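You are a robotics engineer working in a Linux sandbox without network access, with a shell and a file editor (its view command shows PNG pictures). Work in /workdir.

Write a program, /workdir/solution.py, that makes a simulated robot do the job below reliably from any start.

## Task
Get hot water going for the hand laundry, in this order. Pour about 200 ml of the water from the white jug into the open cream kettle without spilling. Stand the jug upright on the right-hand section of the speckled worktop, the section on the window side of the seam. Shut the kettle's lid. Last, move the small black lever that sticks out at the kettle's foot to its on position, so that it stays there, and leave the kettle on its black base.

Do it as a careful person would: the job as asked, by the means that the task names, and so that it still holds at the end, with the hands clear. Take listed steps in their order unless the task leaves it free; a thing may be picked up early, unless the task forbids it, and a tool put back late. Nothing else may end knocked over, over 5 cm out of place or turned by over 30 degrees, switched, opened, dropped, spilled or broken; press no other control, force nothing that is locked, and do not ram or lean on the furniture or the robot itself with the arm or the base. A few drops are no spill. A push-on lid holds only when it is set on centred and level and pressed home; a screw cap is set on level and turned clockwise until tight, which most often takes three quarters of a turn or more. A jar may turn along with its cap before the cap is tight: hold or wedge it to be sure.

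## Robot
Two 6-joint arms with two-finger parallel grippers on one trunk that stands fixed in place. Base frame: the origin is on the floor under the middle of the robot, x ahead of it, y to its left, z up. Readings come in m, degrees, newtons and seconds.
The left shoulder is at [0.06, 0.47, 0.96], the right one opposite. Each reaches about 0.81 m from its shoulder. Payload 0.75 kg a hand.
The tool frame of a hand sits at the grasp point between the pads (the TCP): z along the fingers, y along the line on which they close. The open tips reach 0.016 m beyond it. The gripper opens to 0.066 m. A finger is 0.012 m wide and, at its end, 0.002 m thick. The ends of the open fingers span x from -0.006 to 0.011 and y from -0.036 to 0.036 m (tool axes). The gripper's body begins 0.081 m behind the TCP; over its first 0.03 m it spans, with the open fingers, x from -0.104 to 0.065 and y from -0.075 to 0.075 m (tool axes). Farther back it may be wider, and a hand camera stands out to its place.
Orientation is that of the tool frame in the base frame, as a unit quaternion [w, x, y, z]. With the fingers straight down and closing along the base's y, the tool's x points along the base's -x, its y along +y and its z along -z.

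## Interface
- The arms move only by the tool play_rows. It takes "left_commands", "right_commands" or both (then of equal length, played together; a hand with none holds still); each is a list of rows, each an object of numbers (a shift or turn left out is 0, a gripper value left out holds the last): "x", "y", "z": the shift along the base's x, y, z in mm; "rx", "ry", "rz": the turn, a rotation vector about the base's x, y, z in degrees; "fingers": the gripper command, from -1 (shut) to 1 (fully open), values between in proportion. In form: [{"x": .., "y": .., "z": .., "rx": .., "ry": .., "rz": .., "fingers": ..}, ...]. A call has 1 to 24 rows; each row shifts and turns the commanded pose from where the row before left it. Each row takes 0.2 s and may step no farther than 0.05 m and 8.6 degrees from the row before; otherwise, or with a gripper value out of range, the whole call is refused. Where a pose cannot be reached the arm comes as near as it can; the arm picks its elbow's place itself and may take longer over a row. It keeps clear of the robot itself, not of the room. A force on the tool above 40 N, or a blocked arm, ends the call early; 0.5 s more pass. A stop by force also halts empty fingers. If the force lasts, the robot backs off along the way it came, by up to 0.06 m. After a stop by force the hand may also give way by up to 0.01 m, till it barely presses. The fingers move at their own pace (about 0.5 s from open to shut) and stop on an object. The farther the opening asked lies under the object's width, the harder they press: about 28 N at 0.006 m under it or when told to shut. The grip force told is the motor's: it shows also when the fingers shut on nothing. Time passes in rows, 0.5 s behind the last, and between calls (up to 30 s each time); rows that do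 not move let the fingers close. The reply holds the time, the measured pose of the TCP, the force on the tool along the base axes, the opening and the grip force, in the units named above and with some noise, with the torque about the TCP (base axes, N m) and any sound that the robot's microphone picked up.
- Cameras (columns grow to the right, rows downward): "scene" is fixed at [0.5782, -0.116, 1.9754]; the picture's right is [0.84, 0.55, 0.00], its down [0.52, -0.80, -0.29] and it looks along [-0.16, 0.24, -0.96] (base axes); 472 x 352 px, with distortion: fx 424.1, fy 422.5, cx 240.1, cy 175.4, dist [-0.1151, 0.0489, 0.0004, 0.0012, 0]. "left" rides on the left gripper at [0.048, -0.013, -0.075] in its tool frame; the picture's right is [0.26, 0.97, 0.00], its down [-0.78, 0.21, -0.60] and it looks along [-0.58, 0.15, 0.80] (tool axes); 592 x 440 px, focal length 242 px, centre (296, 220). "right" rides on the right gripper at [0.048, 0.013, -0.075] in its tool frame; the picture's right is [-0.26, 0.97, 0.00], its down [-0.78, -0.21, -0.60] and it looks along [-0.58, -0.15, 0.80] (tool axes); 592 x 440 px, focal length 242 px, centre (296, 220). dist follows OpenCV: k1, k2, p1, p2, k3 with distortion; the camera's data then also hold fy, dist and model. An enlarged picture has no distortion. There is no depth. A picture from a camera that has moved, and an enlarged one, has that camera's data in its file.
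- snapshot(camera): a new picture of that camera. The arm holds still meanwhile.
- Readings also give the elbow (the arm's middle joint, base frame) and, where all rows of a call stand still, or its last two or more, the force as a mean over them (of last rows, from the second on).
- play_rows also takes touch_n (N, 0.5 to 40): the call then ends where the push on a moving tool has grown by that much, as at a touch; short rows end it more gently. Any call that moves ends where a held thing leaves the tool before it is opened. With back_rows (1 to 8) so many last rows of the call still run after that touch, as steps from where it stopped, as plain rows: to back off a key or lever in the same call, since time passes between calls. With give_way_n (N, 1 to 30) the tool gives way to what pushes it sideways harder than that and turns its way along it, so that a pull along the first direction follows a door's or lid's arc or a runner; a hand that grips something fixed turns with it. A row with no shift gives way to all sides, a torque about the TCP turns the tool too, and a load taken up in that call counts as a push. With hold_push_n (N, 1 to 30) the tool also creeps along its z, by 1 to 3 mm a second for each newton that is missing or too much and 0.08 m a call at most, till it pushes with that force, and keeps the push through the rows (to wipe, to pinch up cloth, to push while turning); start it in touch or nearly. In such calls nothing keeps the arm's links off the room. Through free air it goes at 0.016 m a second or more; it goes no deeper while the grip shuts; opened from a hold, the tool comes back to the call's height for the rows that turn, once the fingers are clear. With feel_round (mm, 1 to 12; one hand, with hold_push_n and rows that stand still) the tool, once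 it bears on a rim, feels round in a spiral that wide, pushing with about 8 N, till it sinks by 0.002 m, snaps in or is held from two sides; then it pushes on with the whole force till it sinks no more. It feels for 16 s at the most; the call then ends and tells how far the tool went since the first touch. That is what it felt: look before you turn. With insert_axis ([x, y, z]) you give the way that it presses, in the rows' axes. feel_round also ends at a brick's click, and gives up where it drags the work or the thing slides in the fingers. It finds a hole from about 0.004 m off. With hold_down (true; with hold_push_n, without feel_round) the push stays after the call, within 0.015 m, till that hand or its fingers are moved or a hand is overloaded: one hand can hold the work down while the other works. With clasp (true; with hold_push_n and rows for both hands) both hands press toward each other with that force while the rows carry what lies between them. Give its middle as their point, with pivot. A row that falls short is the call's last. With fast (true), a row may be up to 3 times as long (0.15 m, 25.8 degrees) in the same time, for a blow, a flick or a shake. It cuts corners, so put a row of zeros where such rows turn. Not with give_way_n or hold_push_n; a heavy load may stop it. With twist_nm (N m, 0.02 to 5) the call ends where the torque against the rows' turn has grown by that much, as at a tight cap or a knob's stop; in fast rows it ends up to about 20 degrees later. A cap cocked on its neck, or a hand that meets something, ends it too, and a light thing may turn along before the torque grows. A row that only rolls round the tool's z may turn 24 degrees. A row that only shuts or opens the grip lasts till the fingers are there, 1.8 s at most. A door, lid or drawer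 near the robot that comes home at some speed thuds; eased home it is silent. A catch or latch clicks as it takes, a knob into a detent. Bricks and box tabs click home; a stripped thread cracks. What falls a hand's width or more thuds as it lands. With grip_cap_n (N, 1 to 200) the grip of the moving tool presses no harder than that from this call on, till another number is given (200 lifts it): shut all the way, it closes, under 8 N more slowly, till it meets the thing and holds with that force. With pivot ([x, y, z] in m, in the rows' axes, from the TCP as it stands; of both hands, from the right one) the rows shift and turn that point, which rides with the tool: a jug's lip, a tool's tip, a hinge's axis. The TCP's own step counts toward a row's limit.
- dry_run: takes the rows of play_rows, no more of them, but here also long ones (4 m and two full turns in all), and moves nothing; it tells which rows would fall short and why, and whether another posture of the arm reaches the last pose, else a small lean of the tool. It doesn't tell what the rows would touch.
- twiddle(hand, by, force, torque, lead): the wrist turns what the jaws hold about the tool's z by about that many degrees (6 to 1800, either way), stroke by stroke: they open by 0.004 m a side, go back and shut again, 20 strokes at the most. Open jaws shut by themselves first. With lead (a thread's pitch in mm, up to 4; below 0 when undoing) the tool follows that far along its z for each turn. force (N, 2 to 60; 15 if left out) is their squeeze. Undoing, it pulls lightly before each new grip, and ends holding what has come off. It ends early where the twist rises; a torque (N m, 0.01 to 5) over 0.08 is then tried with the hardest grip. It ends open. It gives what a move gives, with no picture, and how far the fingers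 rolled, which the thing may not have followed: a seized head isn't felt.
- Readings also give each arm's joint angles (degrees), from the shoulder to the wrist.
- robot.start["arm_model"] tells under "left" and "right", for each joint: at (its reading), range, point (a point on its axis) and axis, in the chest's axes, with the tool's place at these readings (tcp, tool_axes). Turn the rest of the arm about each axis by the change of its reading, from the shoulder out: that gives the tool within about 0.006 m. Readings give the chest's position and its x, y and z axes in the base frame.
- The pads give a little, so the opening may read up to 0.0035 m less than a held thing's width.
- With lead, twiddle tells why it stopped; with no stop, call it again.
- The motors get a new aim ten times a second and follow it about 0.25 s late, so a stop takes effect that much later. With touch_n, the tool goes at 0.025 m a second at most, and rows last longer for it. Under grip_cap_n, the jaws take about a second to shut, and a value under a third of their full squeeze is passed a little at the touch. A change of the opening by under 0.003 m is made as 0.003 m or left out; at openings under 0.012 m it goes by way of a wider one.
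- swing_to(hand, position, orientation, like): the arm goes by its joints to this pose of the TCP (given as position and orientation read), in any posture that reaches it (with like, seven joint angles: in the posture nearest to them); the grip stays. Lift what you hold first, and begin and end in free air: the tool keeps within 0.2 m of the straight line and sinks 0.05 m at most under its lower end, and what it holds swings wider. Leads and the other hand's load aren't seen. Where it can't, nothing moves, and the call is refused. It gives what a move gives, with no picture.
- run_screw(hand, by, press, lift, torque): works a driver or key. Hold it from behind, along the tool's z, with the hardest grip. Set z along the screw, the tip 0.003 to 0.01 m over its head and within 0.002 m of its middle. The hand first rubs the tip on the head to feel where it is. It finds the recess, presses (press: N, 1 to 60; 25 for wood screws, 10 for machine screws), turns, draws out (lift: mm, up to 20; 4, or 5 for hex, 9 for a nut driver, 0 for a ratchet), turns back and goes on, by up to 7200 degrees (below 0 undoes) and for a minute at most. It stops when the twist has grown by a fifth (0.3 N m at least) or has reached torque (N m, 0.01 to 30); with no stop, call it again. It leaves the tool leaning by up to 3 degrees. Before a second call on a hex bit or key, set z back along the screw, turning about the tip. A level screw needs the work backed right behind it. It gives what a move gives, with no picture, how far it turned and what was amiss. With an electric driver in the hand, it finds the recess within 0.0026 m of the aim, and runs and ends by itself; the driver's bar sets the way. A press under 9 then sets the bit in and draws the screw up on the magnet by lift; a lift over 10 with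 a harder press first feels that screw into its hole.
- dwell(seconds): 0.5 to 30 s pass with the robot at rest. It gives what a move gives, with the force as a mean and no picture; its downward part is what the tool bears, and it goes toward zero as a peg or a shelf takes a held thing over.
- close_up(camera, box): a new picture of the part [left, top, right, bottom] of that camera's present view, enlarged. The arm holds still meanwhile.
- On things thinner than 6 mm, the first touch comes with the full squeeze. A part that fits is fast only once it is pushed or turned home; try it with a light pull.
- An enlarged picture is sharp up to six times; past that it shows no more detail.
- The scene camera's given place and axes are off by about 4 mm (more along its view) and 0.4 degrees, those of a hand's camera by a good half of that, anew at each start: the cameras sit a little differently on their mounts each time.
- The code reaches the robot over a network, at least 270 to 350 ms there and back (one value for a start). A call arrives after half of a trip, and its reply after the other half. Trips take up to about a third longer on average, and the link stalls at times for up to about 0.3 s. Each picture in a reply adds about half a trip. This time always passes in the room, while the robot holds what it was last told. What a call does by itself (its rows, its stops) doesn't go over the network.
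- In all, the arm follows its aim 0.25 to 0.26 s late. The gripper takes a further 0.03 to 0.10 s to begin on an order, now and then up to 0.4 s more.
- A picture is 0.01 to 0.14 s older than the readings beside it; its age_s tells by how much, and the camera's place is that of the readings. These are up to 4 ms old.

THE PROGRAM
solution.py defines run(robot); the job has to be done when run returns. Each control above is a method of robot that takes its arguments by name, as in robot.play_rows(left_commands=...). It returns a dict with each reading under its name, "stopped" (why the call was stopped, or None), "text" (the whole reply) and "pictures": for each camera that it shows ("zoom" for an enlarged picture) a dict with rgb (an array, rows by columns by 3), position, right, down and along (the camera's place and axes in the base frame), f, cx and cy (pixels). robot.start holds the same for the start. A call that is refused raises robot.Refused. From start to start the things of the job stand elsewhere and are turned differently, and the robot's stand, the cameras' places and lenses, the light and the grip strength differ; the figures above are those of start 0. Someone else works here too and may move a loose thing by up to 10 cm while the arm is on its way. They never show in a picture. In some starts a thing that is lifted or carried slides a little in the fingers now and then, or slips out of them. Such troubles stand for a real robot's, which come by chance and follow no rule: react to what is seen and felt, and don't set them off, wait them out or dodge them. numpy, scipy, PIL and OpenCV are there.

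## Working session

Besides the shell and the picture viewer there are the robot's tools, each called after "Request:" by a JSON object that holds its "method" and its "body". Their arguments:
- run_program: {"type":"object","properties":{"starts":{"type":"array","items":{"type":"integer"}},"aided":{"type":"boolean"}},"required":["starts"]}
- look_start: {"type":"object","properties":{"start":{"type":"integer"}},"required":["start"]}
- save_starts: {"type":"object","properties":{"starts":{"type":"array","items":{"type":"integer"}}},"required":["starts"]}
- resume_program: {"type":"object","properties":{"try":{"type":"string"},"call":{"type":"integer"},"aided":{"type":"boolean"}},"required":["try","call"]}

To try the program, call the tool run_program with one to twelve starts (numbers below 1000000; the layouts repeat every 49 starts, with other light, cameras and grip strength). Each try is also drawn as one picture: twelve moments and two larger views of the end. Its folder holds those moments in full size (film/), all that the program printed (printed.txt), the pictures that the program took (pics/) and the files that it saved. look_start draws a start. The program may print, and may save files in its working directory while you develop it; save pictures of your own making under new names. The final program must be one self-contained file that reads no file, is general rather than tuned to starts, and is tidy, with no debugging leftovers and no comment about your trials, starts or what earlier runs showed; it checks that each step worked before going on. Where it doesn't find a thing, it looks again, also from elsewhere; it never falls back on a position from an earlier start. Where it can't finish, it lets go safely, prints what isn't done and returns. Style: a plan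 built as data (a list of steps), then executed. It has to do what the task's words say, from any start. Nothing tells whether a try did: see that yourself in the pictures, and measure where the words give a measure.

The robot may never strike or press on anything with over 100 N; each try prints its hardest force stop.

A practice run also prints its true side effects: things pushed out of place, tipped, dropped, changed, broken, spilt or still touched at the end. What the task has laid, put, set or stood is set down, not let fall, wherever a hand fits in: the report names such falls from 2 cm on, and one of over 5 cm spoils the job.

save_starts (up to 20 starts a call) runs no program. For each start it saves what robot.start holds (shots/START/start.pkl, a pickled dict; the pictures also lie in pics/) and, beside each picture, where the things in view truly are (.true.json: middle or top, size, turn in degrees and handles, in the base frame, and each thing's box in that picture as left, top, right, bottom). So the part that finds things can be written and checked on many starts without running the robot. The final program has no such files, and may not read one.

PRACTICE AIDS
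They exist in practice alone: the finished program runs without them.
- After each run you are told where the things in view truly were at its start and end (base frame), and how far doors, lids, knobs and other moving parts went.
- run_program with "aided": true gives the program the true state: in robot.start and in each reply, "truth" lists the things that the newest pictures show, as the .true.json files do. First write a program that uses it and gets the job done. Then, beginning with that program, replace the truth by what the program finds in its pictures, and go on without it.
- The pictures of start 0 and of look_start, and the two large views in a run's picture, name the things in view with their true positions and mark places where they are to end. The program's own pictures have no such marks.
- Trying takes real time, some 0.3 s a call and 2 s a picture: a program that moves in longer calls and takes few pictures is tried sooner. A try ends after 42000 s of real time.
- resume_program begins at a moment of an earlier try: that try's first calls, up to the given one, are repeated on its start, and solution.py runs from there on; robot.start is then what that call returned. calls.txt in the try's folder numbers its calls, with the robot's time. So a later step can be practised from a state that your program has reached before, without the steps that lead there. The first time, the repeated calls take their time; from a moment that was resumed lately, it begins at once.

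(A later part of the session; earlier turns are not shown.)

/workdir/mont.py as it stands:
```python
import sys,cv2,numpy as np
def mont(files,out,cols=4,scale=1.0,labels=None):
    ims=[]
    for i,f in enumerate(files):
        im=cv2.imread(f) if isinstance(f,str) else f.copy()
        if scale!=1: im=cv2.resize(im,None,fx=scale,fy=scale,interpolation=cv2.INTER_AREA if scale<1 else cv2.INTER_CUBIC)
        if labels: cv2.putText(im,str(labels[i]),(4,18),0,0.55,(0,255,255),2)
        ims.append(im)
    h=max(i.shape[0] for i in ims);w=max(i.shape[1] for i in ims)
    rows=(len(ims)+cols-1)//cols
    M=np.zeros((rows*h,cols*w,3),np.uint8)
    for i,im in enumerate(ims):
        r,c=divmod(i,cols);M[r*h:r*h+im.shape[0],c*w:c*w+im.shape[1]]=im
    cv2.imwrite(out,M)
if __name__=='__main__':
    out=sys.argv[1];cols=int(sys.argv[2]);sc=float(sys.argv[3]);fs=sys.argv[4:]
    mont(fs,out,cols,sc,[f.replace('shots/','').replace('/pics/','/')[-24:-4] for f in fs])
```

View /workdir/v/m1.png

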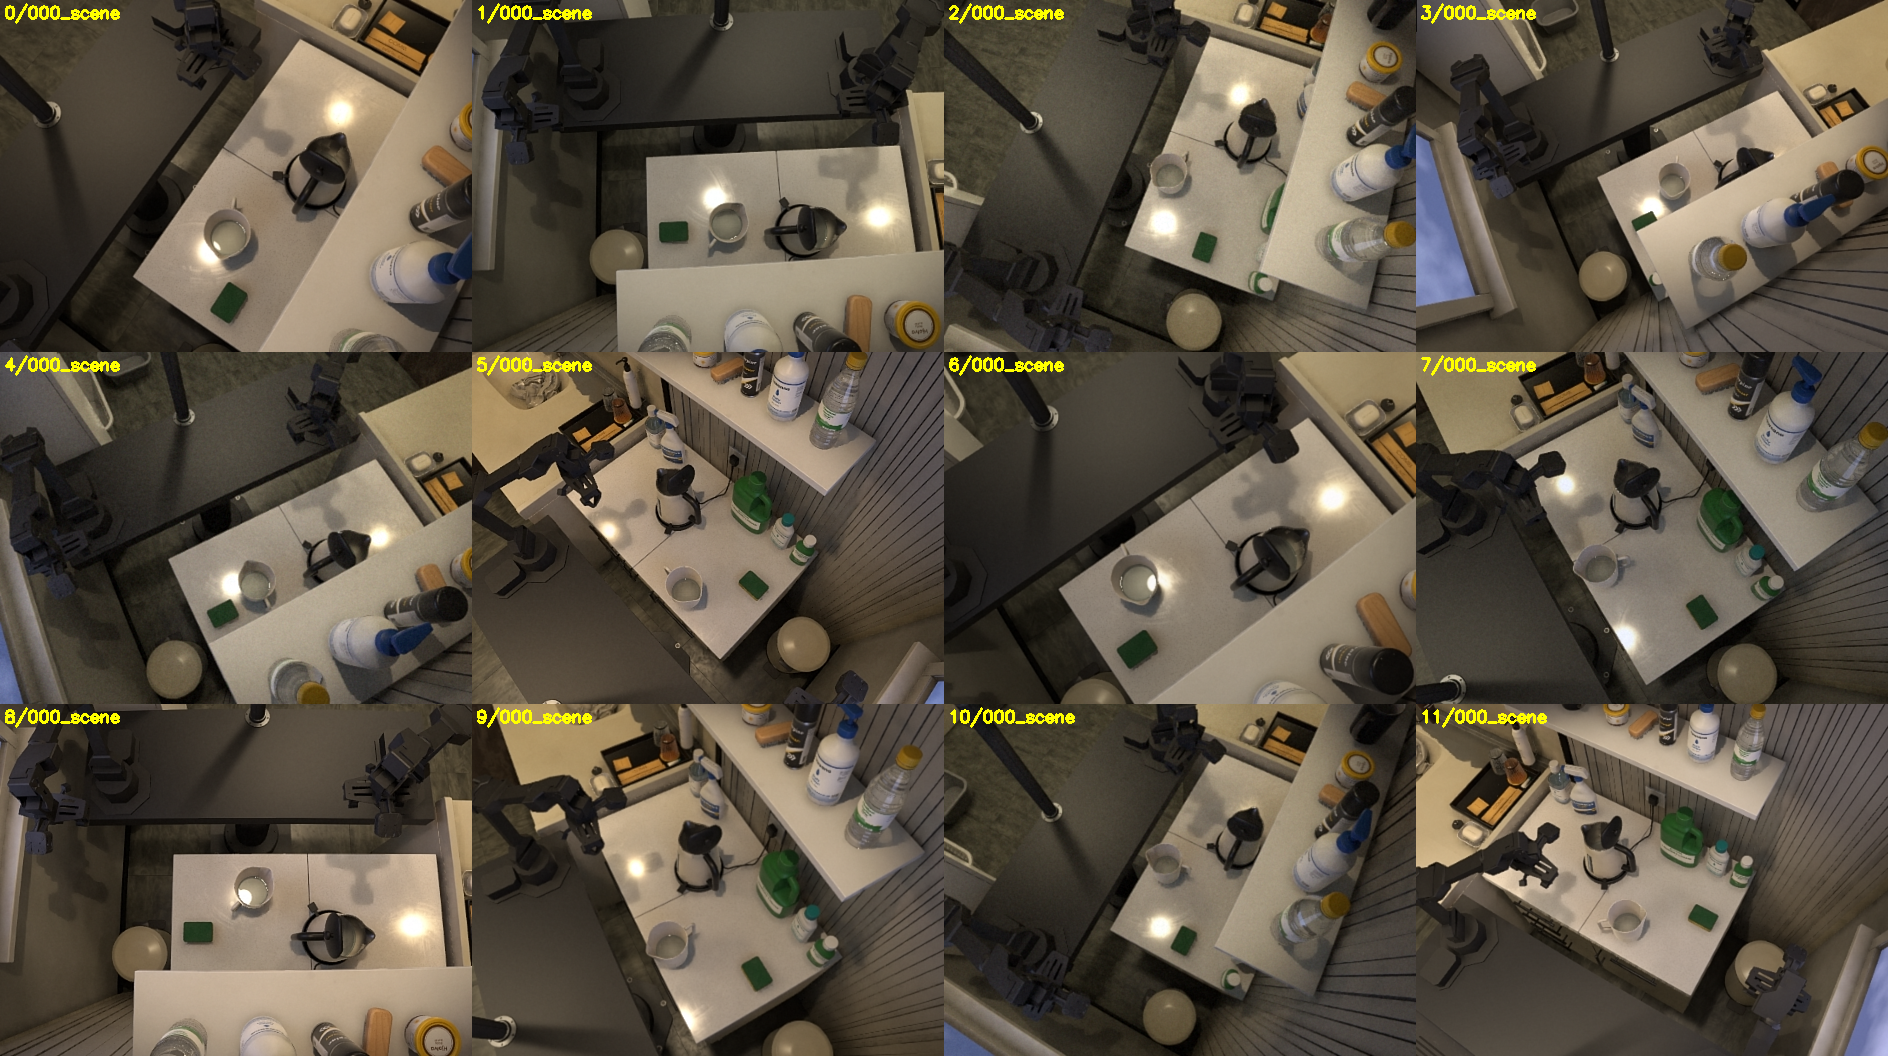

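View /workdir/v/m3.png

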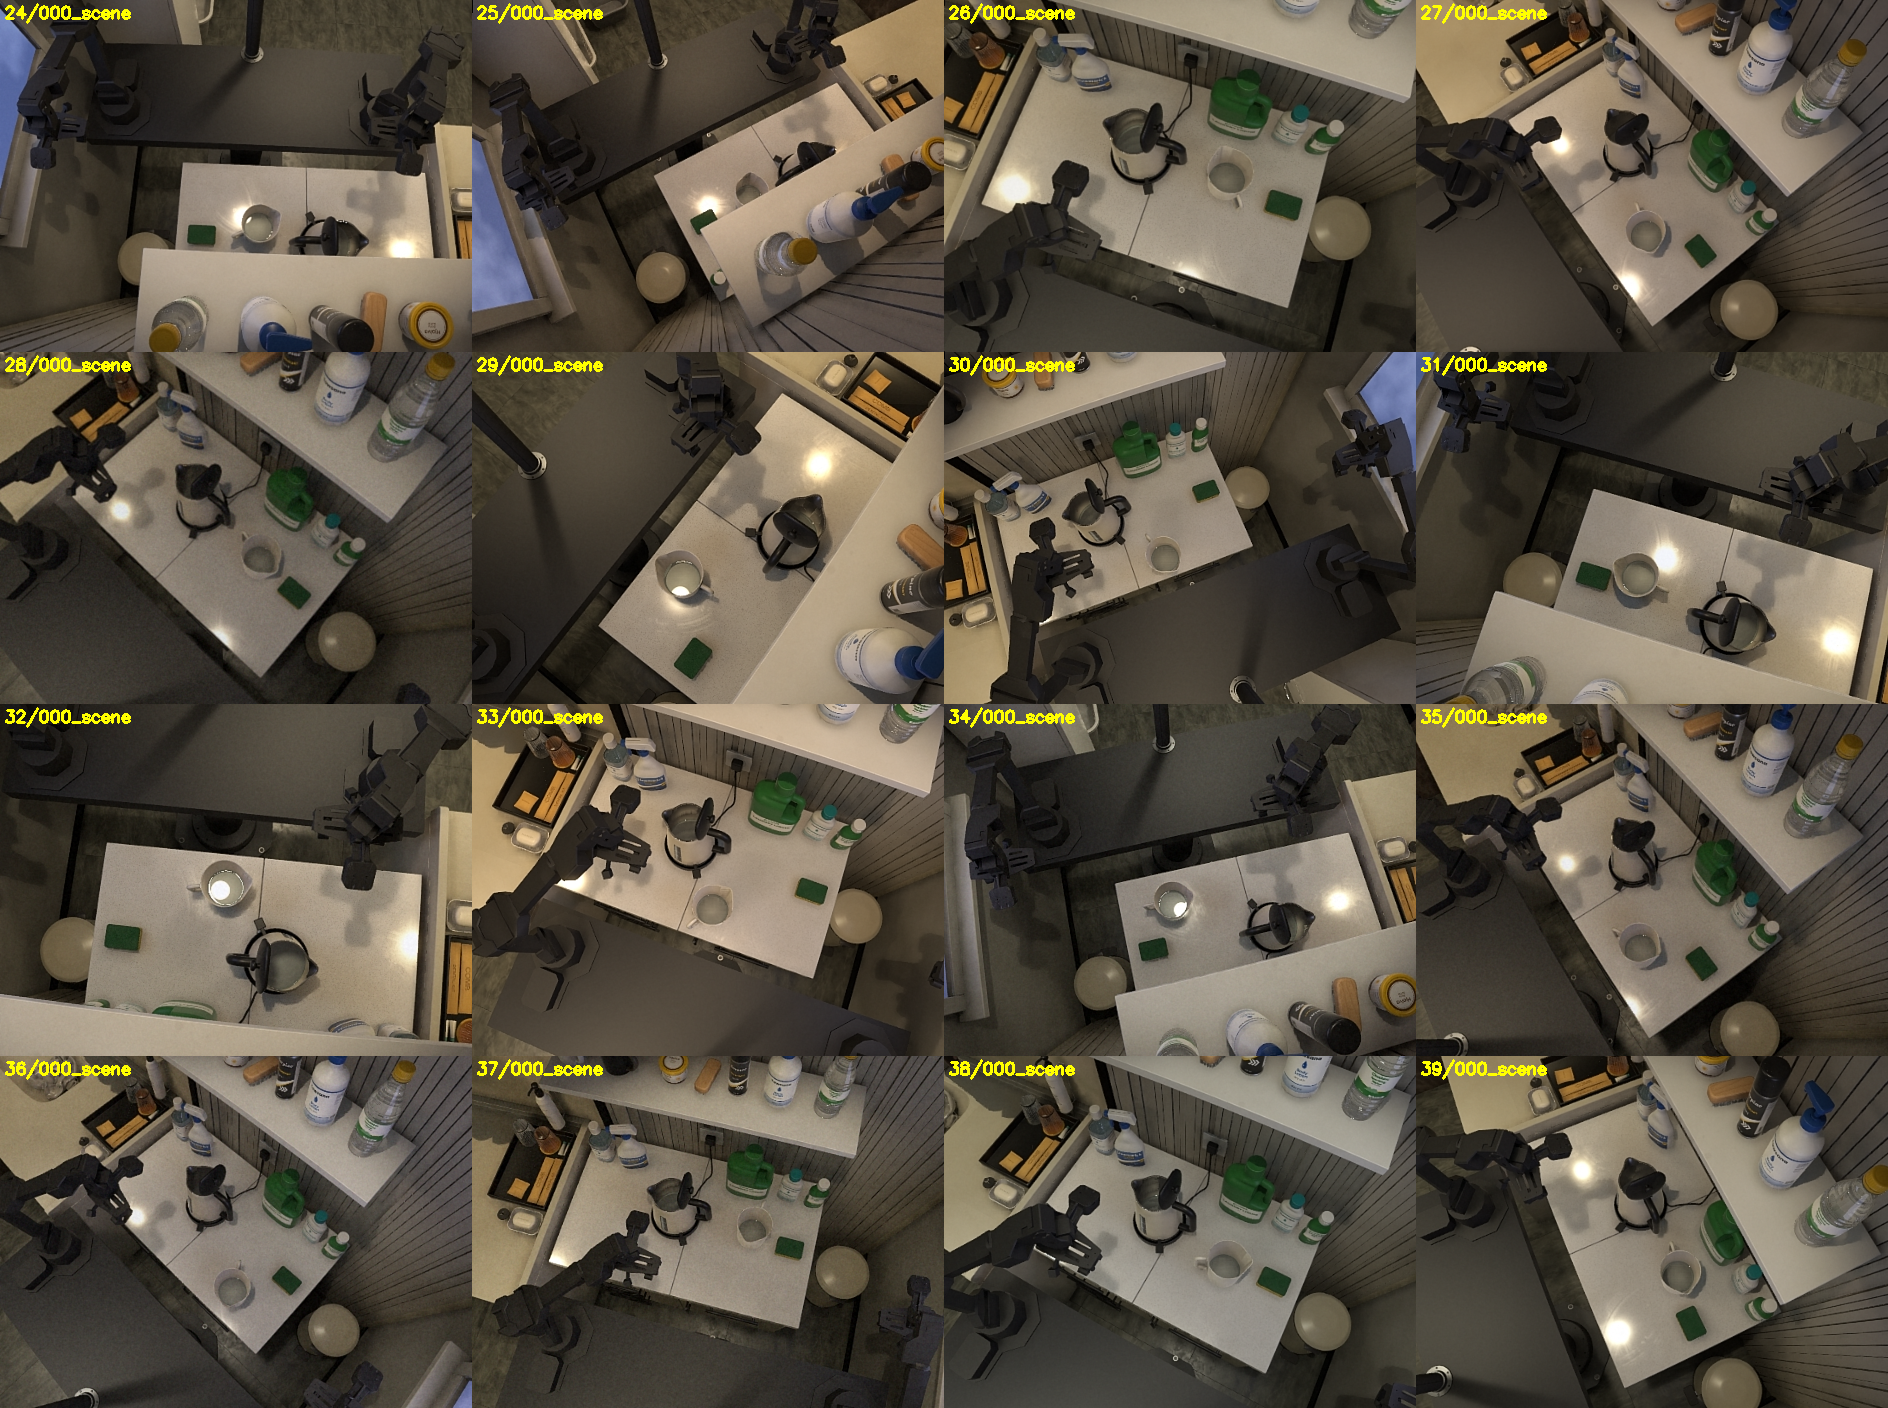

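```bash
cd /workdir; cat > solution.py <<'E'
import numpy as np, pickle, time
from scipy.spatial.transform import Rotation as Rot
def R_of(q): return Rot.from_quat([q[1],q[2],q[3],q[0]])
def q_of(R):
    x,y,z,w=R.as_quat(); return [float(w),float(x),float(y),float(z)]
LOG=[]
class Bot:
    def __init__(s,robot):
        s.r=robot; s.last=robot.start
    def call(s,name,**k):
        t=time.time()
        r=getattr(s.r,name)(**k)
        LOG.append((name,k,r))
        print(name,{a:b for a,b in k.items() if 'commands' not in a},'%.1fs'%(time.time()-t),list(r.get('pictures',{})),r.get('stopped'))
        if 'left_position' in r: s.last=r
        return r
    def pose(s,h): return np.array(s.last[h+'_position']),R_of(s.last[h+'_orientation'])
    def move(s,h,p,R,**k):
        p0,R0=s.pose(h); d=(np.array(p)-p0)*1000; w=np.degrees((R*R0.inv()).as_rotvec())
        n=int(max(1,np.ceil(np.linalg.norm(d)/30),np.ceil(np.linalg.norm(w)/7)))
        rows=[dict(x=d[0]/n,y=d[1]/n,z=d[2]/n,rx=w[0]/n,ry=w[1]/n,rz=w[2]/n)]*n
        for i in range(0,n,24): r=s.call('play_rows',**{h+'_commands':rows[i:i+24]},**k)
        p1,R1=s.pose(h); print('  err',np.round((p1-p)*1000,1),np.round(np.degrees((R1*R.inv()).as_rotvec()),1),r[h+'_joint angles'],r[h+'_ft_force'])
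        return r
def tool(z,x):
    z=np.array(z,float);z/=np.linalg.norm(z);x=np.array(x,float);x-=z*(x@z);x/=np.linalg.norm(x)
    return Rot.from_matrix(np.c_[x,np.cross(z,x),z])
def proj(p,X):
    d=np.array(X)-p['position'];x=d@p['right']/(d@p['along']);y=d@p['down']/(d@p['along'])
    if 'dist' in p:
        r2=x*x+y*y;k=1+p['dist'][0]*r2+p['dist'][1]*r2*r2;x*=k;y*=k
    return np.array([p['cx']+p['f']*x,p['cy']+p.get('fy',p['f'])*y])
def zoom(b,cam,X,half):
    p=b.call('snapshot',camera=cam)['pictures'][cam]
    u=proj(p,X);h=half*p['f']/np.linalg.norm(np.array(X)-p['position'])
    H,W=p['rgb'].shape[:2]
    box=[int(max(0,u[0]-h*4/3)),int(max(0,u[1]-h)),int(min(W,u[0]+h*4/3)),int(min(H,u[1]+h))]
    r=b.call('close_up',camera=cam,box=box)
    print({k:(v.shape if k=='rgb' else v) for k,v in r['pictures']['zoom'].items()})
    return r
def run(robot):
    b=Bot(robot)
    print([a for a in dir(robot) if not a.startswith('_')])
    J=[0.445,0.015,0.85];K=[0.57,0.26,0.92]
    r=zoom(b,'scene',J,0.11);print(r['text'])
    zoom(b,'scene',K,0.15)
    zoom(b,'left',K,0.2)
    r=b.move('left',[0.33,0.25,0.98],tool([0.8,0,-0.6],[0,0,-1]));print(r['text'])
    r=b.move('left',[0.33,0.25,0.98],tool([0.8,0,-0.6],[0,0,-1]))
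    r=b.move('left',[0.36,0.25,0.93],tool([0.5,0,-0.86],[-1,0,0]))
    zoom(b,'left',K,0.18)
    zoom(b,'left',[0.48,0.225,0.81],0.05)
    r=b.move('right',[0.36,-0.2,0.95],tool([0.2,0.4,-0.86],[-0.4,-1,0]))
    zoom(b,'right',J,0.11)
    r=b.move('right',[0.36,-0.17,0.85],tool([0.2,0.4,-0.6],[-0.4,-1,0]))
    zoom(b,'right',J,0.11)
    r=b.call('dry_run',left_commands=[dict(x=400)]);print(r)
    pickle.dump(LOG,open('log.pkl','wb'))
E
```

```text
(no output)
```

Request:
{"method": "run_program", "body": {"starts": [0], "aided": true}}

```text
start 0: the program ran to its end; ended at 17 s after 20 calls; force stops 0; side effects: none; picture: runs/003_start0/film.png
truly, at the start (base frame, m): white jug middle [0.445, 0.015, 0.843], turned 112.0 degrees; kettle middle [0.57, 0.246, 0.884], turned -90.0 degrees; wash cupboard worktop top [0.559, -0.012, 0.77], turned -90.0 degrees; kettle lid middle [0.571, 0.224, 1.042], turned to 81.8 degrees (shut 0.0, open 82.0); kettle switch middle [0.473, 0.222, 0.808], turned to 0.0 degrees (shut 0.0, open 14.0)
truly, at the end (base frame, m): white jug middle [0.445, 0.015, 0.843], turned 112.0 degrees; kettle middle [0.57, 0.246, 0.884], turned -90.0 degrees; wash cupboard worktop top [0.559, -0.012, 0.77], turned -90.0 degrees; kettle lid middle [0.571, 0.224, 1.042], turned to 81.8 degrees (shut 0.0, open 82.0); kettle switch middle [0.473, 0.222, 0.808], turned to 0.0 degrees (shut 0.0, open 14.0); sponge middle [0.55, -0.15, 0.786]; kettle base middle [0.57, 0.277, 0.781], turned -90.0 degrees; shower gel bottle middle [0.75, -0.2, 0.858], turned -80.0 degrees; shampoo bottle middle [0.75, -0.1, 0.867], turned -98.0 degrees; kettle cord middle [0.748, 0.21, 0.82]; shampoo bottle flip lid middle [0.75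, -0.1, 0.97], turned to -0.0 degrees (shut 0.0, open 150.0); laundry detergent middle [0.75, 0.05, 0.911], turned -90.0 degrees
truly, parts that move: kettle lid turns from 0 (shut) to 82 (open) degrees: 81.8 at the start, 81.8 to 81.8 on the way, 81.8 at the end; kettle switch turns from 0 (shut) to 14 (open) degrees: 0 at the start, 0 to 0 on the way, 0 at the end; top drawer unit drawer slides from 0 (shut) to 415 (open) mm: 0 at the start, 0 to 0 on the way, 0 at the end; wash cupboard drawer slides from 0 (shut) to 415 (open) mm: 0 at the start, 0 to 0 on the way, 0 at the end; shampoo bottle flip lid turns from 0 (shut) to 150 (open) degrees: -0 at the start, -0 to -0 on the way, -0 at the end
0.5036,  0.8173, -0.2802]), 'f': 570.6, 'cx': 236.0, 'cy': 127.1, 'age_s': 0.048, 'rgb': (440, 592, 3)}
dry_run {} 0.3s [] None
{'stopped': None, 'text': 'left hand would fall short: row 1 (row 1: the arm is stretched; short by 0.051 m and 0.0 degrees; no clear posture reaches the last pose from here)', 'left hand would fall short': 'row 1 (row 1: the arm is stretched; short by 0.051 m and 0.0 degrees; no clear posture reaches the last pose from here)', 'truth': [{'name': 'white jug', 'centre': [0.445, 0.015, 0.843], 'size': [0.161, 0.12, 0.145], 'yaw': 112.0, 'tilt': 0, 'foot_top_z': [0.77, 0.915]}, {'name': 'kettle', 'centre': [0.57, 0.246, 0.884], 'size': [0.219, 0.156, 0.196], 'yaw': -90.0, 'tilt': 0, 'foot_top_z': [0.786, 0.982], 'handles': [[0.57, 0.152, 0.899]]}, {'name': 'wash cupboard worktop', 'top': [0.559, -0.012, 0.77], 'size': [0.452, 0.53], 'yaw': -90.0}, {'name': 'kettle lid', 'centre': [0.571, 0.224, 1.042], 'handles': [[0.57, 0.203, 1.062]], 'moves': 'turns', 'axis': [1.0, 0.0, 0.0], 'pivot': [0.57, 0.216, 0.985], 'now': 81.8, 'shut_open': [0.0, 82.0]}, {'name':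 'kettle switch', 'centre': [0.473, 0.222, 0.808], 'handles': [[0.469, 0.219, 0.812]], 'moves': 'turns', 'axis': [0.5, -0.87, 0.0], 'pivot': [0.507, 0.241, 0.808], 'now': 0.0, 'shut_open': [0.0, 14.0]}, {'name': 'sponge', 'centre': [0.55, -0.15, 0.786], 'corners': [[0.58, -0.195, 0.773], [0.58, -0.105, 0.773], [0.52, -0.105, 0.773], [0.52, -0.195, 0.799]], 'top_z': 0.802}, {'name': 'kettle base', 'centre': [0.57, 0.277, 0.781], 'size': [0.179, 0.179, 0.023], 'yaw': -90.0, 'tilt': 0, 'foot_top_z': [0.77, 0.793]}, {'name': 'shower gel bottle', 'centre': [0.75, -0.2, 0.858], 'size': [0.068, 0.042, 0.175], 'yaw': -80.0, 'tilt': 0, 'foot_top_z': [0.77, 0.945]}, {'name': 'shampoo bottle', 'centre': [0.75, -0.1, 0.867], 'size': [0.076, 0.044, 0.195], 'yaw': -98.0, 'tilt': 0, 'foot_top_z': [0.77, 0.965]}, {'name': 'kettle cord', 'centre': [0.748, 0.21, 0.82], 'corners': [[0.815, 0.212, 0.904], [0.654, 0.247, 0.778], [0.655, 0.241, 0.776], [0.815, 0.21, 0.91]], 'top_z': 0.91}, {'name': 'shampoo bottle flip lid', 'centre': [0.75, -0.1, 0.97], 'handles': [[0.728, -0.097, 0.966]], 'moves': 'turns', 'axis': [0.14, 0.99, 0.0], 'pivot': [0.77, -0.103, 0.966], 'now': -0.0, 'shut_open': [0.0, 150.0]}, {'name': 'laundry detergent', 'centre': [0.75, 0.05, 0.911], 'size': [0.165, 0.092, 0.283], 'yaw': -90.0, 'tilt': 0, 'foot_top_z': [0.77, 1.053], 'handles': [[0.75, -0.017, 0.933]]}], 'pictures': {}}
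```

```bash
cd /workdir; ls -R runs/003_start0 | head -80; cut -c1-400 runs/003_start0/printed.txt | head -90; cat runs/003_start0/calls.txt | cut -c1-200
```

```text
runs/003_start0:
calls.txt
film
film.png
log.pkl
pics
printed.txt
solution.py

runs/003_start0/film:
00_0s.png
01_0s.png
02_0s.png
03_0s.png
04_1s.png
05_1s.png
06_8s.png
07_8s.png
08_13s.png
09_13s.png
10_17s.png
11_17s.png

runs/003_start0/pics:
000_left.json
000_left.png
000_right.json
000_right.png
000_scene.json
000_scene.png
001_scene.json
001_scene.png
002_zoom.json
002_zoom.png
003_scene.json
003_scene.png
004_zoom.json
004_zoom.png
005_left.json
005_left.png
006_zoom.json
006_zoom.png
011_left.json
011_left.png
012_zoom.json
012_zoom.png
013_left.json
013_left.png
014_zoom.json
014_zoom.png
017_right.json
017_right.png
018_zoom.json
018_zoom.png
020_right.json
020_right.png
021_zoom.json
021_zoom.png
['Refused', 'start']
snapshot {'camera': 'scene'} 0.6s ['scene'] None
close_up {'camera': 'scene', 'box': [170, 188, 279, 270]} 0.6s ['zoom'] None
{'position': array([ 0.5782, -0.116 ,  1.9754]), 'right': array([0.8372, 0.547 , 0.    ]), 'down': array([ 0.5242, -0.8024, -0.2852]), 'along': array([-0.156 ,  0.2388, -0.9585]), 'f': 1790.0, 'cx': 302.7, 'cy': -53.6, 'age_s': 0.084, 'rgb': (351, 472, 3)}
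4.22 times; it has an f, cx and cy of its own
snapshot {'camera': 'scene'} 0.6s ['scene'] None
close_up {'camera': 'scene', 'box': [240, 116, 391, 230]} 0.5s ['zoom'] None
{'position': array([ 0.5782, -0.116 ,  1.9754]), 'right': array([0.8372, 0.547 , 0.    ]), 'down': array([ 0.5242, -0.8024, -0.2852]), 'along': array([-0.156 ,  0.2388, -0.9585]), 'f': 1279.9, 'cx': 4.8, 'cy': 182.8, 'age_s': 0.07, 'rgb': (351, 472, 3)}
snapshot {'camera': 'left'} 0.6s ['left'] None
close_up {'camera': 'left', 'box': [139, 157, 403, 356]} 0.6s ['zoom'] None
{'position': array([0.2257, 0.2144, 1.2648]), 'right': array([-0.2563,  0.9665,  0.0115]), 'down': array([0.7806, 0.1999, 0.5923]), 'along': array([ 0.5702,  0.1608, -0.8057]), 'f': 536.2, 'cx': 351.3, 'cy': 139.3, 'age_s': 0.045, 'rgb': (440, 592, 3)}
play_rows {} 1.8s [] None
  err [-1.3  2.3  7. ] [-0.6 -0.1  0.5] [63.4, -13.4, 0.0, 135.4, -66.1, 51.4, 105.3] [1.4, -1.6, 7.9]
time: 5.1
left_position: [0.3287, 0.2523, 0.987]
left_orientation: [0.448, -0.006, 0.894, -0.003]
left_ft_force: [1.4, -1.6, 7.9]
left_wrist_torque: [0.15, -0.02, 0.32]
left_grip_width: 0.066
left_finger_force: 0.0
left_joint angles: [63.4, -13.4, 0.0, 135.4, -66.1, 51.4, 105.3]
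left_elbow: [0.0551, 0.48, 1.266]
right_position: [0.3007, -0.4698, 1.158]
right_orientation: [-0.003, -0.001, 1.0, 0.001]
right_ft_force: [1.1, 0.3, 1.3]
right_wrist_torque: [0.08, 0.04, 0.02]
right_grip_width: 0.066
right_finger_force: 0.1
right_joint angles: [0.0, -19.3, 0.0, 90.9, 0.1, 108.8, -0.1]
right_elbow: [0.017, -0.4699, 1.263]
left joints allow a turn about the tool's z of: [280.0, -70.0]
chest position: [-0.0001, -0.0001, 0.96]
chest axes: [[1.0, 0.0, 0.0], [0.0, 1.0, 0.0], [0.0, 0.0, 1.0]]
play_rows {} 0.8s [] None
  err [ 0.5 -1.4 -0.7] [ 0.1 -0.5 -0.6] [63.5, -11.7, 0.0, 135.8, -68.1, 50.5, 106.9] [-0.1, -1.7, 7.6]
play_rows {} 1.2s [] None
  err [-4.   3.5 -6. ] [ 0.8  0.2 -0.5] [48.0, -3.1, 0.0, 126.7, -34.8, 41.1, 70.8] [-9.3, 8.6, -0.8]
snapshot {'camera': 'left'} 0.7s ['left'] None
close_up {'camera': 'left', 'box': [65, 135, 458, 429]} 0.6s ['zoom'] None
{'position': array([0.278 , 0.2402, 0.9657]), 'right': array([-0.2192,  0.9687, -0.1163]), 'down': array([0.3798, 0.1946, 0.9044]), 'along': array([ 0.8987,  0.1541, -0.4105]), 'f': 362.9, 'cx': 347.6, 'cy': 127.2, 'age_s': 0.025, 'rgb': (440, 592, 3)}
snapshot {'camera': 'left'} 0.7s ['left'] None
close_up {'camera': 'left', 'box': [191, 105, 318, 200]} 0.6s ['zoom'] None
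{'position': array([0.278 , 0.2402, 0.9657]), 'right': array([-0.2192,  0.9687, -0.1163]), 'down': array([0.3798, 0.1946, 0.9044]), 'along': array([ 0.8987,  0.1541, -0.4105]), 'f': 1123.2, 'cx': 488.2, 'cy': 532.6, 'age_s': 0.031, 'rgb': (440, 592, 3)}
play_rows {} 2.5s [] None
  err [-4.7 -2.9  1.2] [-0.1  0.5 -0.3] [36.0, -2.4, 0.0, 118.8, 19.1, 40.8, -44.5] [-0.1, -1.1, 4.8]
snapshot {'camera': 'right'} 0.8s ['right'] None
close_up {'camera': 'right', 'box': [222, 144, 430, 300]} 0.5s ['zoom'] None
{'position': array([ 0.3143, -0.2664,  0.9945]), 'right': array([-0.8156,  0.5731,  0.0797]), 'down': array([0.312 , 0.3197, 0.8946]), 'along': array([ 0.4872,  0.7545, -0.4396]), 'f': 684.0, 'cx': 211.4, 'cy': 214.4, 'age_s': 0.025, 'rgb': (440, 592, 3)}
play_rows {} 1.1s [] None
  err [2.3 2.9 2.6] [ 0.4 -0.6  0.8] [38.0, 12.2, 0.0, 127.5, 69.5, 16.3, -96.3] [2.7, -0.1, 4.1]
snapshot {'camera': 'right'} 0.5s ['right'] None
close_up {'camera': 'right', 'box': [197, 166, 446, 353]} 0.5s ['zoom'] None
{'position': array([ 0.3188, -0.2394,  0.8817]), 'right': array([-0.8329,  0.5454,  0.0941]), 'down': array([0.2297, 0.186 , 0.9553]), 'along': array([ 0.5036,  0.8173, -0.2802]), 'f': 570.6, 'cx': 236.0, 'cy': 127.1, 'age_s': 0.048, 'rgb': (440, 592, 3)}
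dry_run {} 0.3s [] None
{'stopped': None, 'text': 'left hand would fall short: row 1 (row 1: the arm is stretched; short by 0.051 m and 0.0 degrees; no clear posture reaches the last pose from here)', 'left hand would fall short': 'row 1 (row 1: the arm is stretched; short by 0.051 m and 0.0 degrees; no clear posture reaches the last pose from here)', 'truth': [{'name': 'white jug', 'centre': [0.445, 0.015, 0.843], 'size
1 0.2 s snapshot
2 0.6 s close_up
3 1.1 s snapshot
4 1.6 s close_up
5 2.0 s snapshot
6 2.5 s close_up
7 5.1 s play_rows
8 6.1 s play_rows
9 7.7 s play_rows
10 8.0 s snapshot
11 8.5 s close_up
12 9.0 s snapshot
13 9.5 s close_up
14 12.8 s play_rows
15 13.2 s snapshot
16 13.6 s close_up
17 15.4 s play_rows
18 15.7 s snapshot
19 16.2 s close_up
20 16.6 s dry_run
```

View /workdir/runs/003_start0/film.png

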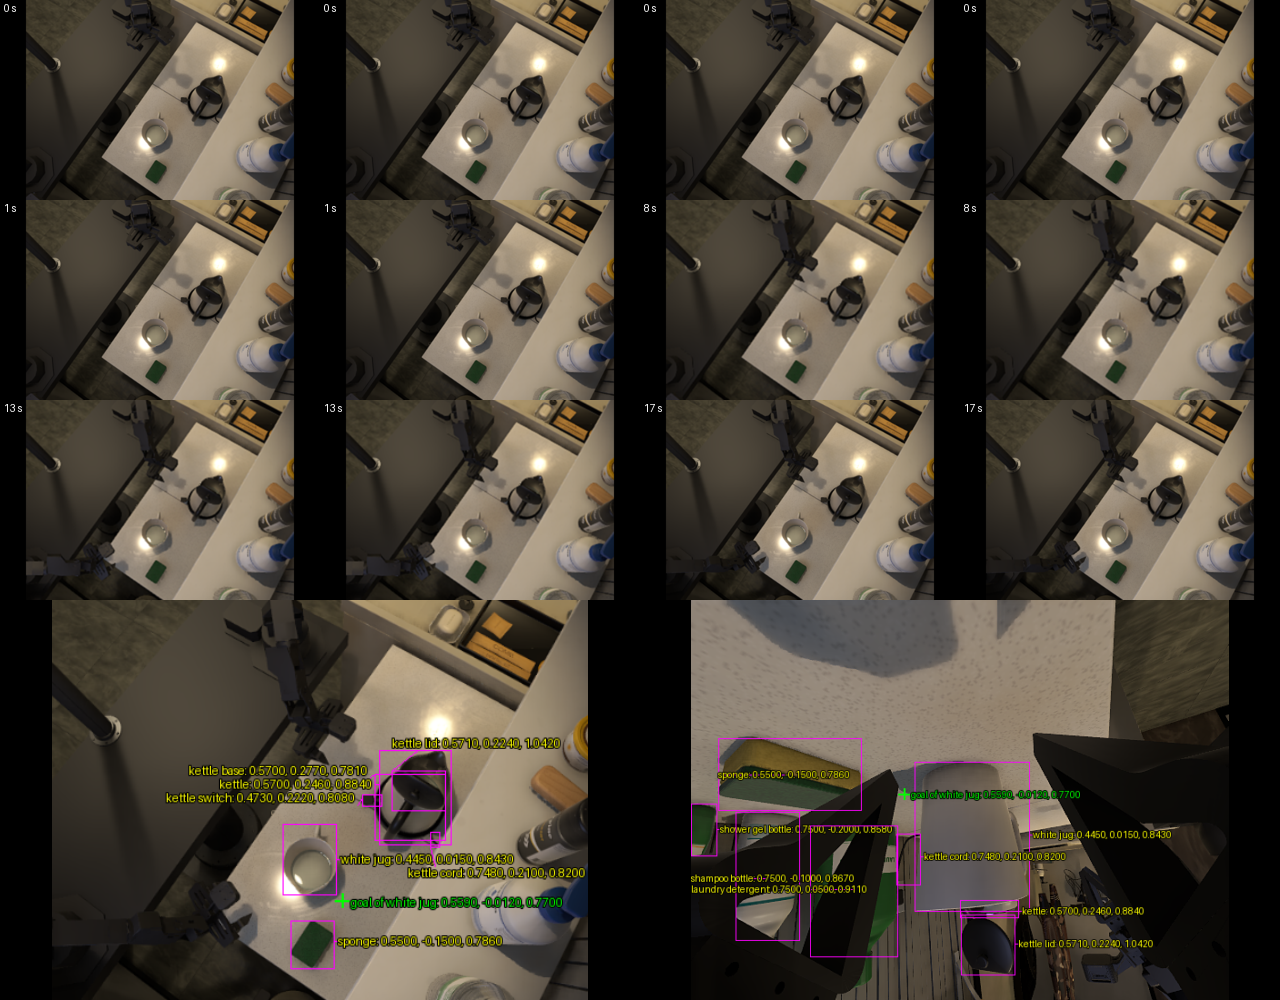

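```bash
cd /workdir; P=runs/003_start0/pics; python3 - <<'E'
import cv2
from mont import mont
P='runs/003_start0/pics/'
ims=[cv2.imread(P+n+'_zoom.png') for n in ('002','004','006','012','014','018')]
ims[2:]=[cv2.rotate(i,cv2.ROTATE_180) for i in ims[2:]]
mont(ims,'v/a.png',3,1.0)
E
```

```text
(no output)
```

View /workdir/v/a.png

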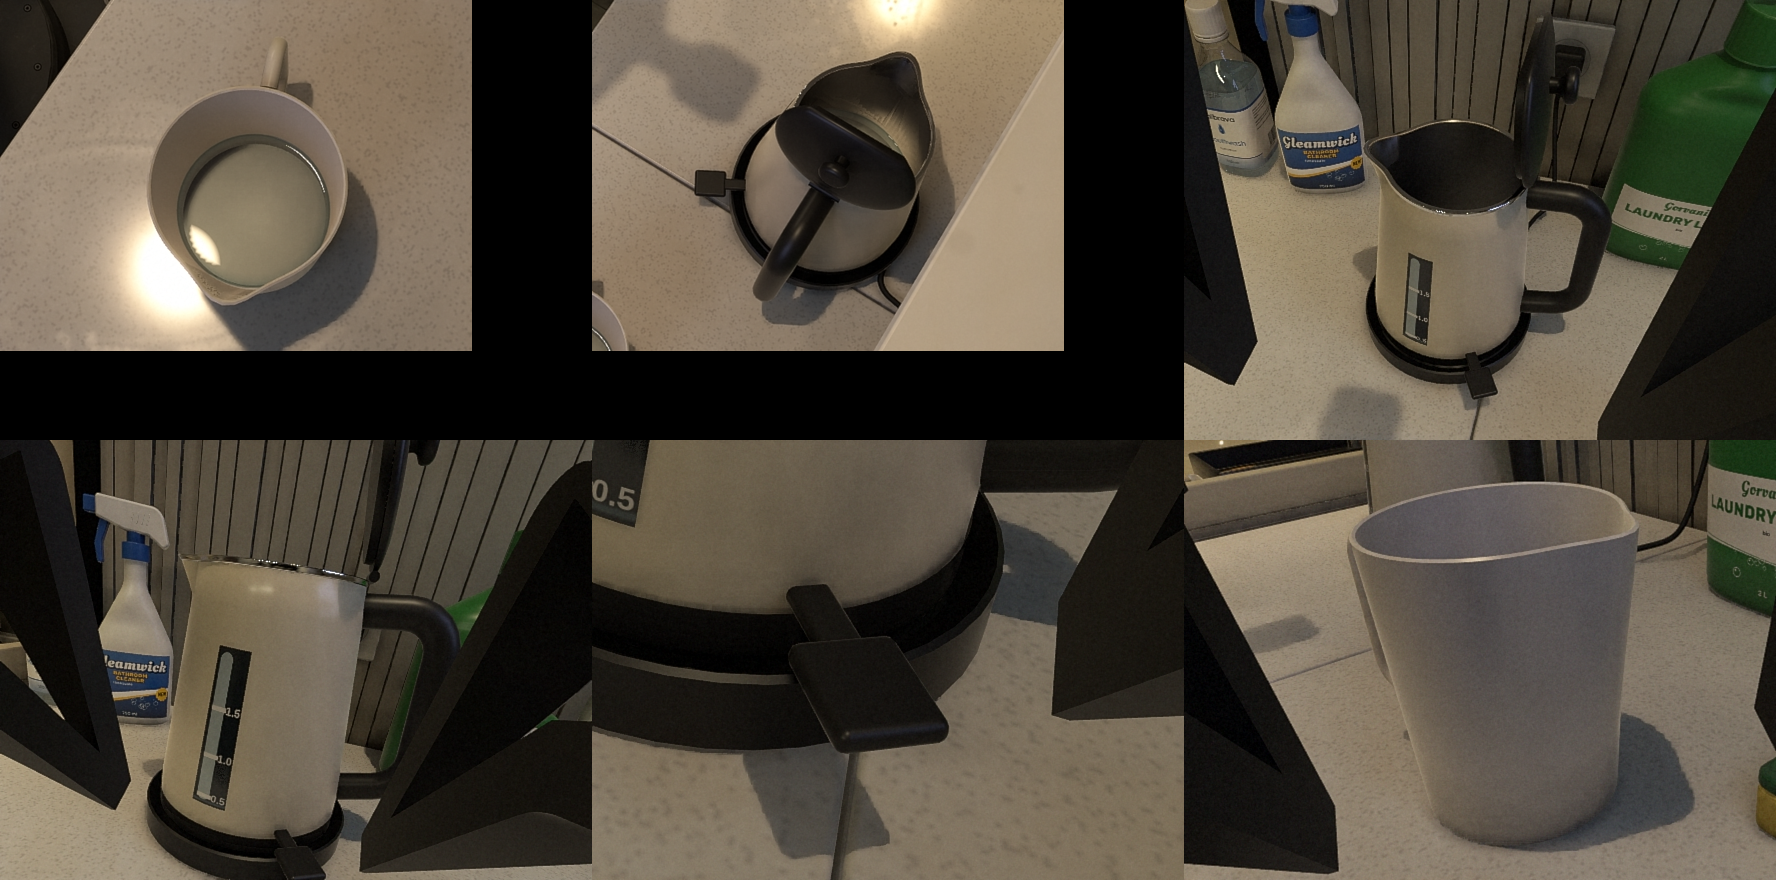

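```bash
cd /workdir; cat > geo.py <<'E'
import numpy as np, pickle, json, cv2
def proj(p,X):
    d=np.asarray(X,float)-p['position'];z=d@p['along'];x=d@p['right']/z;y=d@p['down']/z
    if p.get('dist') is not None:
        k1,k2,p1,p2,k3=p['dist'];r2=x*x+y*y;k=1+k1*r2+k2*r2*r2+k3*r2**3
        x,y=x*k+2*p1*x*y+p2*(r2+2*x*x),y*k+p1*(r2+2*y*y)+2*p2*x*y
    return np.stack([p['cx']+p['f']*x,p['cy']+p.get('fy',p['f'])*y],-1)
def ray(p,uv):
    uv=np.asarray(uv,float)
    x=(uv[...,0]-p['cx'])/p['f'];y=(uv[...,1]-p['cy'])/p.get('fy',p['f'])
    if p.get('dist') is not None:
        K=np.eye(3);q=cv2.undistortPoints(np.stack([x,y],-1).reshape(-1,1,2),K,np.array(p['dist'],float)).reshape(np.shape(x)+(2,));x,y=q[...,0],q[...,1]
    d=x[...,None]*p['right']+y[...,None]*p['down']+p['along']
    return d/np.linalg.norm(d,axis=-1,keepdims=True)
def start(s): return pickle.load(open(f'shots/{s}/start.pkl','rb'))
def truth(s): return {x['name']:x for x in json.load(open(f'shots/{s}/pics/000_scene.true.json'))['things']}
def tri(obs):
    A=np.zeros((3,3));b=np.zeros(3)
    for o,d in obs:
        M=np.eye(3)-np.outer(d,d);A+=M;b+=M@o
    X=np.linalg.solve(A,b)
    return X,[np.linalg.norm(np.cross(X-o,d)) for o,d in obs]
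def ortho(p,z,x0,x1,y0,y1,res):
    xs=np.arange(x1,x0,-res);ys=np.arange(y1,y0,-res)
    X=np.stack(list(np.meshgrid(xs,ys,indexing='ij'))+[np.full((len(xs),len(ys)),z)],-1)
    uv=proj(p,X).astype(np.float32)-0.5
    return cv2.remap(p['rgb'],uv[...,0],uv[...,1],cv2.INTER_LINEAR)
E
python3 - <<'E'
from geo import *
def T(lst,room=True):
    obs=[]
    for s,uv in lst:
        p=start(s)['pictures']['scene'];w=np.array(truth(s)['wash cupboard worktop']['top'])-[0.559,-0.012,0.77]
        obs.append((p['position']-(w if room else 0),ray(p,np.array(uv,float))))
    X,r=tri(obs);return X.round(3),np.round(r,3)
print('shelf front right',T([(1,(616-472,271)),(5,(826-472,492-352)),(8,(134,972-704)),(11,(1755-1416,815-704)),(26,(1411-944,97)),(27,(1790-1416,190))]))
print('worktop front right',T([(0,(134,275)),(1,(647-472,157)),(5,(722-472,657-352)),(8,(174,855-704)),(26,(1288-944,305))]))
print('robot table front right',T([(30,(1349-944,524-352)),(1,(547-472,128))],False))
print('worktop front left',T([(0,(303,39)),(1,(899-472,146)),(8,(437,854-704))]))
E
cat > lib0.py <<'E'
import numpy as np, pickle, time
from scipy.spatial.transform import Rotation as Rot
def R_of(q): return Rot.from_quat([q[1],q[2],q[3],q[0]])
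def q_of(R):
    x,y,z,w=R.as_quat(); return [float(w),float(x),float(y),float(z)]
LOG=[]
class Bot:
    def __init__(s,robot):
        s.r=robot; s.last=robot.start; s.truth={t['name']:t for t in robot.start.get('truth',[])}
    def call(s,name,**k):
        r=getattr(s.r,name)(**k)
        LOG.append((name,k,r))
        if r.get('stopped'): print(len(LOG),name,'STOP',r['stopped'])
        if 'left_position' in r: s.last=r
        s.truth.update({t['name']:t for t in r.get('truth',[])})
        return r
    def pose(s,h): return np.array(s.last[h+'_position']),R_of(s.last[h+'_orientation'])
    def move(s,h,p,R,step=30,ang=7,fingers=None,**k):
        p0,R0=s.pose(h); d=(np.array(p)-p0)*1000; w=np.degrees((R*R0.inv()).as_rotvec())
        n=int(max(1,np.ceil(np.linalg.norm(d)/step),np.ceil(np.linalg.norm(w)/ang)))
        row=dict(x=d[0]/n,y=d[1]/n,z=d[2]/n,rx=w[0]/n,ry=w[1]/n,rz=w[2]/n)
        if fingers is not None: row['fingers']=fingers
        rows=[row]*n
        for i in range(0,n,24):
            r=s.call('play_rows',**{h+'_commands':rows[i:i+24]},**k)
            if r['stopped']: break
        p1,R1=s.pose(h); print(len(LOG),h,'err',np.round((p1-p)*1000,1),np.round(np.degrees((R1*R.inv()).as_rotvec()),1),r[h+'_joint angles'],r[h+'_ft_force'],r[h+'_wrist_torque'],r[h+'_grip_width'],r[h+'_finger_force'])
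        return r
def tool(z,x):
    z=np.array(z,float);z/=np.linalg.norm(z);x=np.array(x,float);x-=z*(x@z);x/=np.linalg.norm(x)
    return Rot.from_matrix(np.c_[x,np.cross(z,x),z])
def proj(p,X):
    d=np.array(X)-p['position'];x=d@p['right']/(d@p['along']);y=d@p['down']/(d@p['along'])
    if 'dist' in p:
        r2=x*x+y*y;k=1+p['dist'][0]*r2+p['dist'][1]*r2*r2;x*=k;y*=k
    return np.array([p['cx']+p['f']*x,p['cy']+p.get('fy',p['f'])*y])
def zoom(b,cam,X,half):
    p=b.call('snapshot',camera=cam)['pictures'][cam] if cam!='scene' else b.r.start['pictures'].get('scene') or b.call('snapshot',camera=cam)['pictures'][cam]
    u=proj(p,X);h=half*p['f']/np.linalg.norm(np.array(X)-p['position'])
    H,W=p['rgb'].shape[:2]
    box=[int(max(0,u[0]-h*4/3)),int(max(0,u[1]-h)),int(min(W,u[0]+h*4/3)),int(min(H,u[1]+h))]
    return b.call('close_up',camera=cam,box=box)
def dump(): pickle.dump(LOG,open('log.pkl','wb'))
E
cat lib0.py > solution.py; cat >> solution.py <<'E'
def run(robot):
    b=Bot(robot)
    J=[0.445,0.015,0.85];K=[0.57,0.26,0.92]
    b.move('right',[0.33,-0.1,1.0],tool([0.6,0.3,-0.7],[-0.4,-0.2,-1]))
    b.move('right',[0.33,-0.04,0.86],tool([0.6,0.3,-0.75],[-0.4,-0.2,-1]))
    zoom(b,'right',J,0.11)
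    b.move('left',[0.33,0.17,1.0],tool([0.5,-0.4,-0.7],[-0.4,0.3,-1]))
    b.move('left',[0.33,0.15,0.88],tool([0.5,-0.4,-0.7],[-0.4,0.3,-1]))
    zoom(b,'left',J,0.11)
    zoom(b,'left',[0.31,-0.05,0.9],0.12)
    zoom(b,'right',[0.31,0.15,0.92],0.12)
    b.move('left',[0.33,0.17,1.05],tool([0.5,-0.4,-0.7],[-0.4,0.3,-1]))
    b.move('left',[0.42,0.05,1.02],tool([0.1,-0.1,-0.9],[-0.4,0.4,-1]))
    zoom(b,'left',J,0.11)
    b.move('right',[0.30,-0.2,1.05],tool([0.6,0.8,-0.5],[-0.4,-0.2,-1]))
    zoom(b,'right',[0.42,0.05,1.08],0.13)
    b.move('right',[0.45,-0.2,1.05],tool([0,0.8,-0.5],[0,-0.2,-1]))
    zoom(b,'right',[0.42,0.05,1.08],0.13)
    dump()
E
```

```text
shelf front right (array([ 0.632, -0.187,  1.376]), array([0.005, 0.008, 0.005, 0.01 , 0.01 , 0.004]))
worktop front right (array([ 0.291, -0.237,  0.786]), array([0.015, 0.004, 0.006, 0.008, 0.012]))
robot table front right (array([ 0.169, -0.642,  0.783]), array([0.01, 0.01]))
worktop front left (array([0.364, 0.5  , 1.065]), array([0.002, 0.008, 0.01 ]))
```

Request:
{"method": "run_program", "body": {"starts": [0], "aided": true}}

```text
start 0: the program ran to its end; ended at 25 s after 22 calls; force stops 0; side effects: none; picture: runs/004_start0/film.png
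truly, at the start (base frame, m): white jug middle [0.445, 0.015, 0.843], turned 112.0 degrees; kettle middle [0.57, 0.246, 0.884], turned -90.0 degrees; wash cupboard worktop top [0.559, -0.012, 0.77], turned -90.0 degrees; kettle lid middle [0.571, 0.224, 1.042], turned to 81.8 degrees (shut 0.0, open 82.0); kettle switch middle [0.473, 0.222, 0.808], turned to 0.0 degrees (shut 0.0, open 14.0)
truly, at the end (base frame, m): white jug middle [0.445, 0.015, 0.843], turned 112.0 degrees; kettle middle [0.57, 0.246, 0.884], turned -90.0 degrees; wash cupboard worktop top [0.559, -0.012, 0.77], turned -90.0 degrees; kettle lid middle [0.571, 0.224, 1.042], turned to 81.8 degrees (shut 0.0, open 82.0); kettle switch middle [0.473, 0.222, 0.808], turned to 0.0 degrees (shut 0.0, open 14.0); sponge middle [0.55, -0.15, 0.786]; lid middle [0.75, 0.05, 1.036], turned -90.0 degrees; shampoo bottle flip lid middle [0.75, -0.1, 0.97], turned to -0.0 degrees (shut 0.0, open 150.0); laundry detergent middle [0.75, 0.05, 0.911], turned -90.0 degrees; kettle base middle [0.57, 0.277, 0.781], turned -90.0 degrees; shampoo bottle middle [0.75, -0.1, 0.867], turned -98.0 degrees; shower gel bottle flip lid middle [0.75, -0.2, 0.95], turned to -0.0 degrees (shut 0.0, open 150.0); kettle cord middle [0.748, 0.21, 0.82]; kettle plug middle [0.826, 0.21, 0.94], turned -90.0 degrees
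truly, parts that move: kettle lid turns from 0 (shut) to 82 (open) degrees: 81.8 at the start, 81.8 to 81.8 on the way, 81.8 at the end; kettle switch turns from 0 (shut) to 14 (open) degrees: 0 at the start, 0 to 0 on the way, 0 at the end; wash cupboard drawer slides from 0 (shut) to 415 (open) mm: 0 at the start, 0 to 0 on the way, 0 at the end; shower gel bottle flip lid turns from 0 (shut) to 150 (open) degrees: -0 at the start, -0 to -0 on the way, -0 at the end; shampoo bottle flip lid turns from 0 (shut) to 150 (open) degrees: -0 at the start, -0 to -0 on the way, -0 at the end; top drawer unit drawer slides from 0 (shut) to 415 (open) mm: 0 at the start, 0 to 0 on the way, 0 at the end
1 right err [-2.3 -3.7 -3.8] [-0.3  0.1 -0.4] [64.8, 0.6, 0.0, 112.7, -43.6, 38.9, 66.5] [-1.9, -4.5, 2.7] [-0.27, 0.14, -0.27] 0.066 0.0
2 right err [ 0.2 -4.4  0. ] [-0.  -0.2 -0.1] [67.7, 23.6, 0.0, 108.8, -64.5, 29.4, 94.4] [-4.9, -11.4, 3.9] [-0.32, -0.2, -0.26] 0.066 0.0
5 left err [-3.   2.3  5.4] [-0.4  0.4 -0.1] [52.5, -13.2, 0.0, 125.3, -19.2, 27.7, 28.6] [0.5, -3.3, 6.8] [0.17, 0.19, 0.13] 0.066 0.1
6 left err [ 4.  -1.4  0.3] [-0.8 -0.4  0. ] [54.5, 6.2, 0.0, 132.7, -95.3, 10.6, 108.2] [3.2, -0.9, 2.8] [-0.14, 0.23, -0.13] 0.066 0.1
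13 left err [ -4.1   1.2 -19.8] [ 2.5  1.4 -0.5] [53.2, -13.7, 0.0, 119.5, -16.5, 36.6, 24.3] [-0.5, -1.4, -10.6] [-0.21, -0.17, -0.07] 0.066 0.0
14 left err [-1.6 -0.7 10.8] [-1.4 -1.   0.6] [49.8, 35.1, 0.0, 44.1, -0.7, 90.2, 5.4] [-19.0, 23.3, -11.7] [-0.19, -0.24, 0.07] 0.066 0.1
17 right err [  7.7  36.  -34.3] [-3.8  1.8 -3. ] [52.1, -18.8, 0.0, 137.8, -52.3, 2.7, 62.9] [6.9, 9.0, 1.6] [-0.3, -0.01, -0.22] 0.066 0.1
20 right err [-141.6   35.6  -34. ] [  4.3   7.4 -45.2] [51.8, -18.8, 0.0, 137.8, -47.8, 2.5, 58.4] [5.7, 10.0, 0.7] [-0.36, 0.03, -0.26] 0.066 0.1
```

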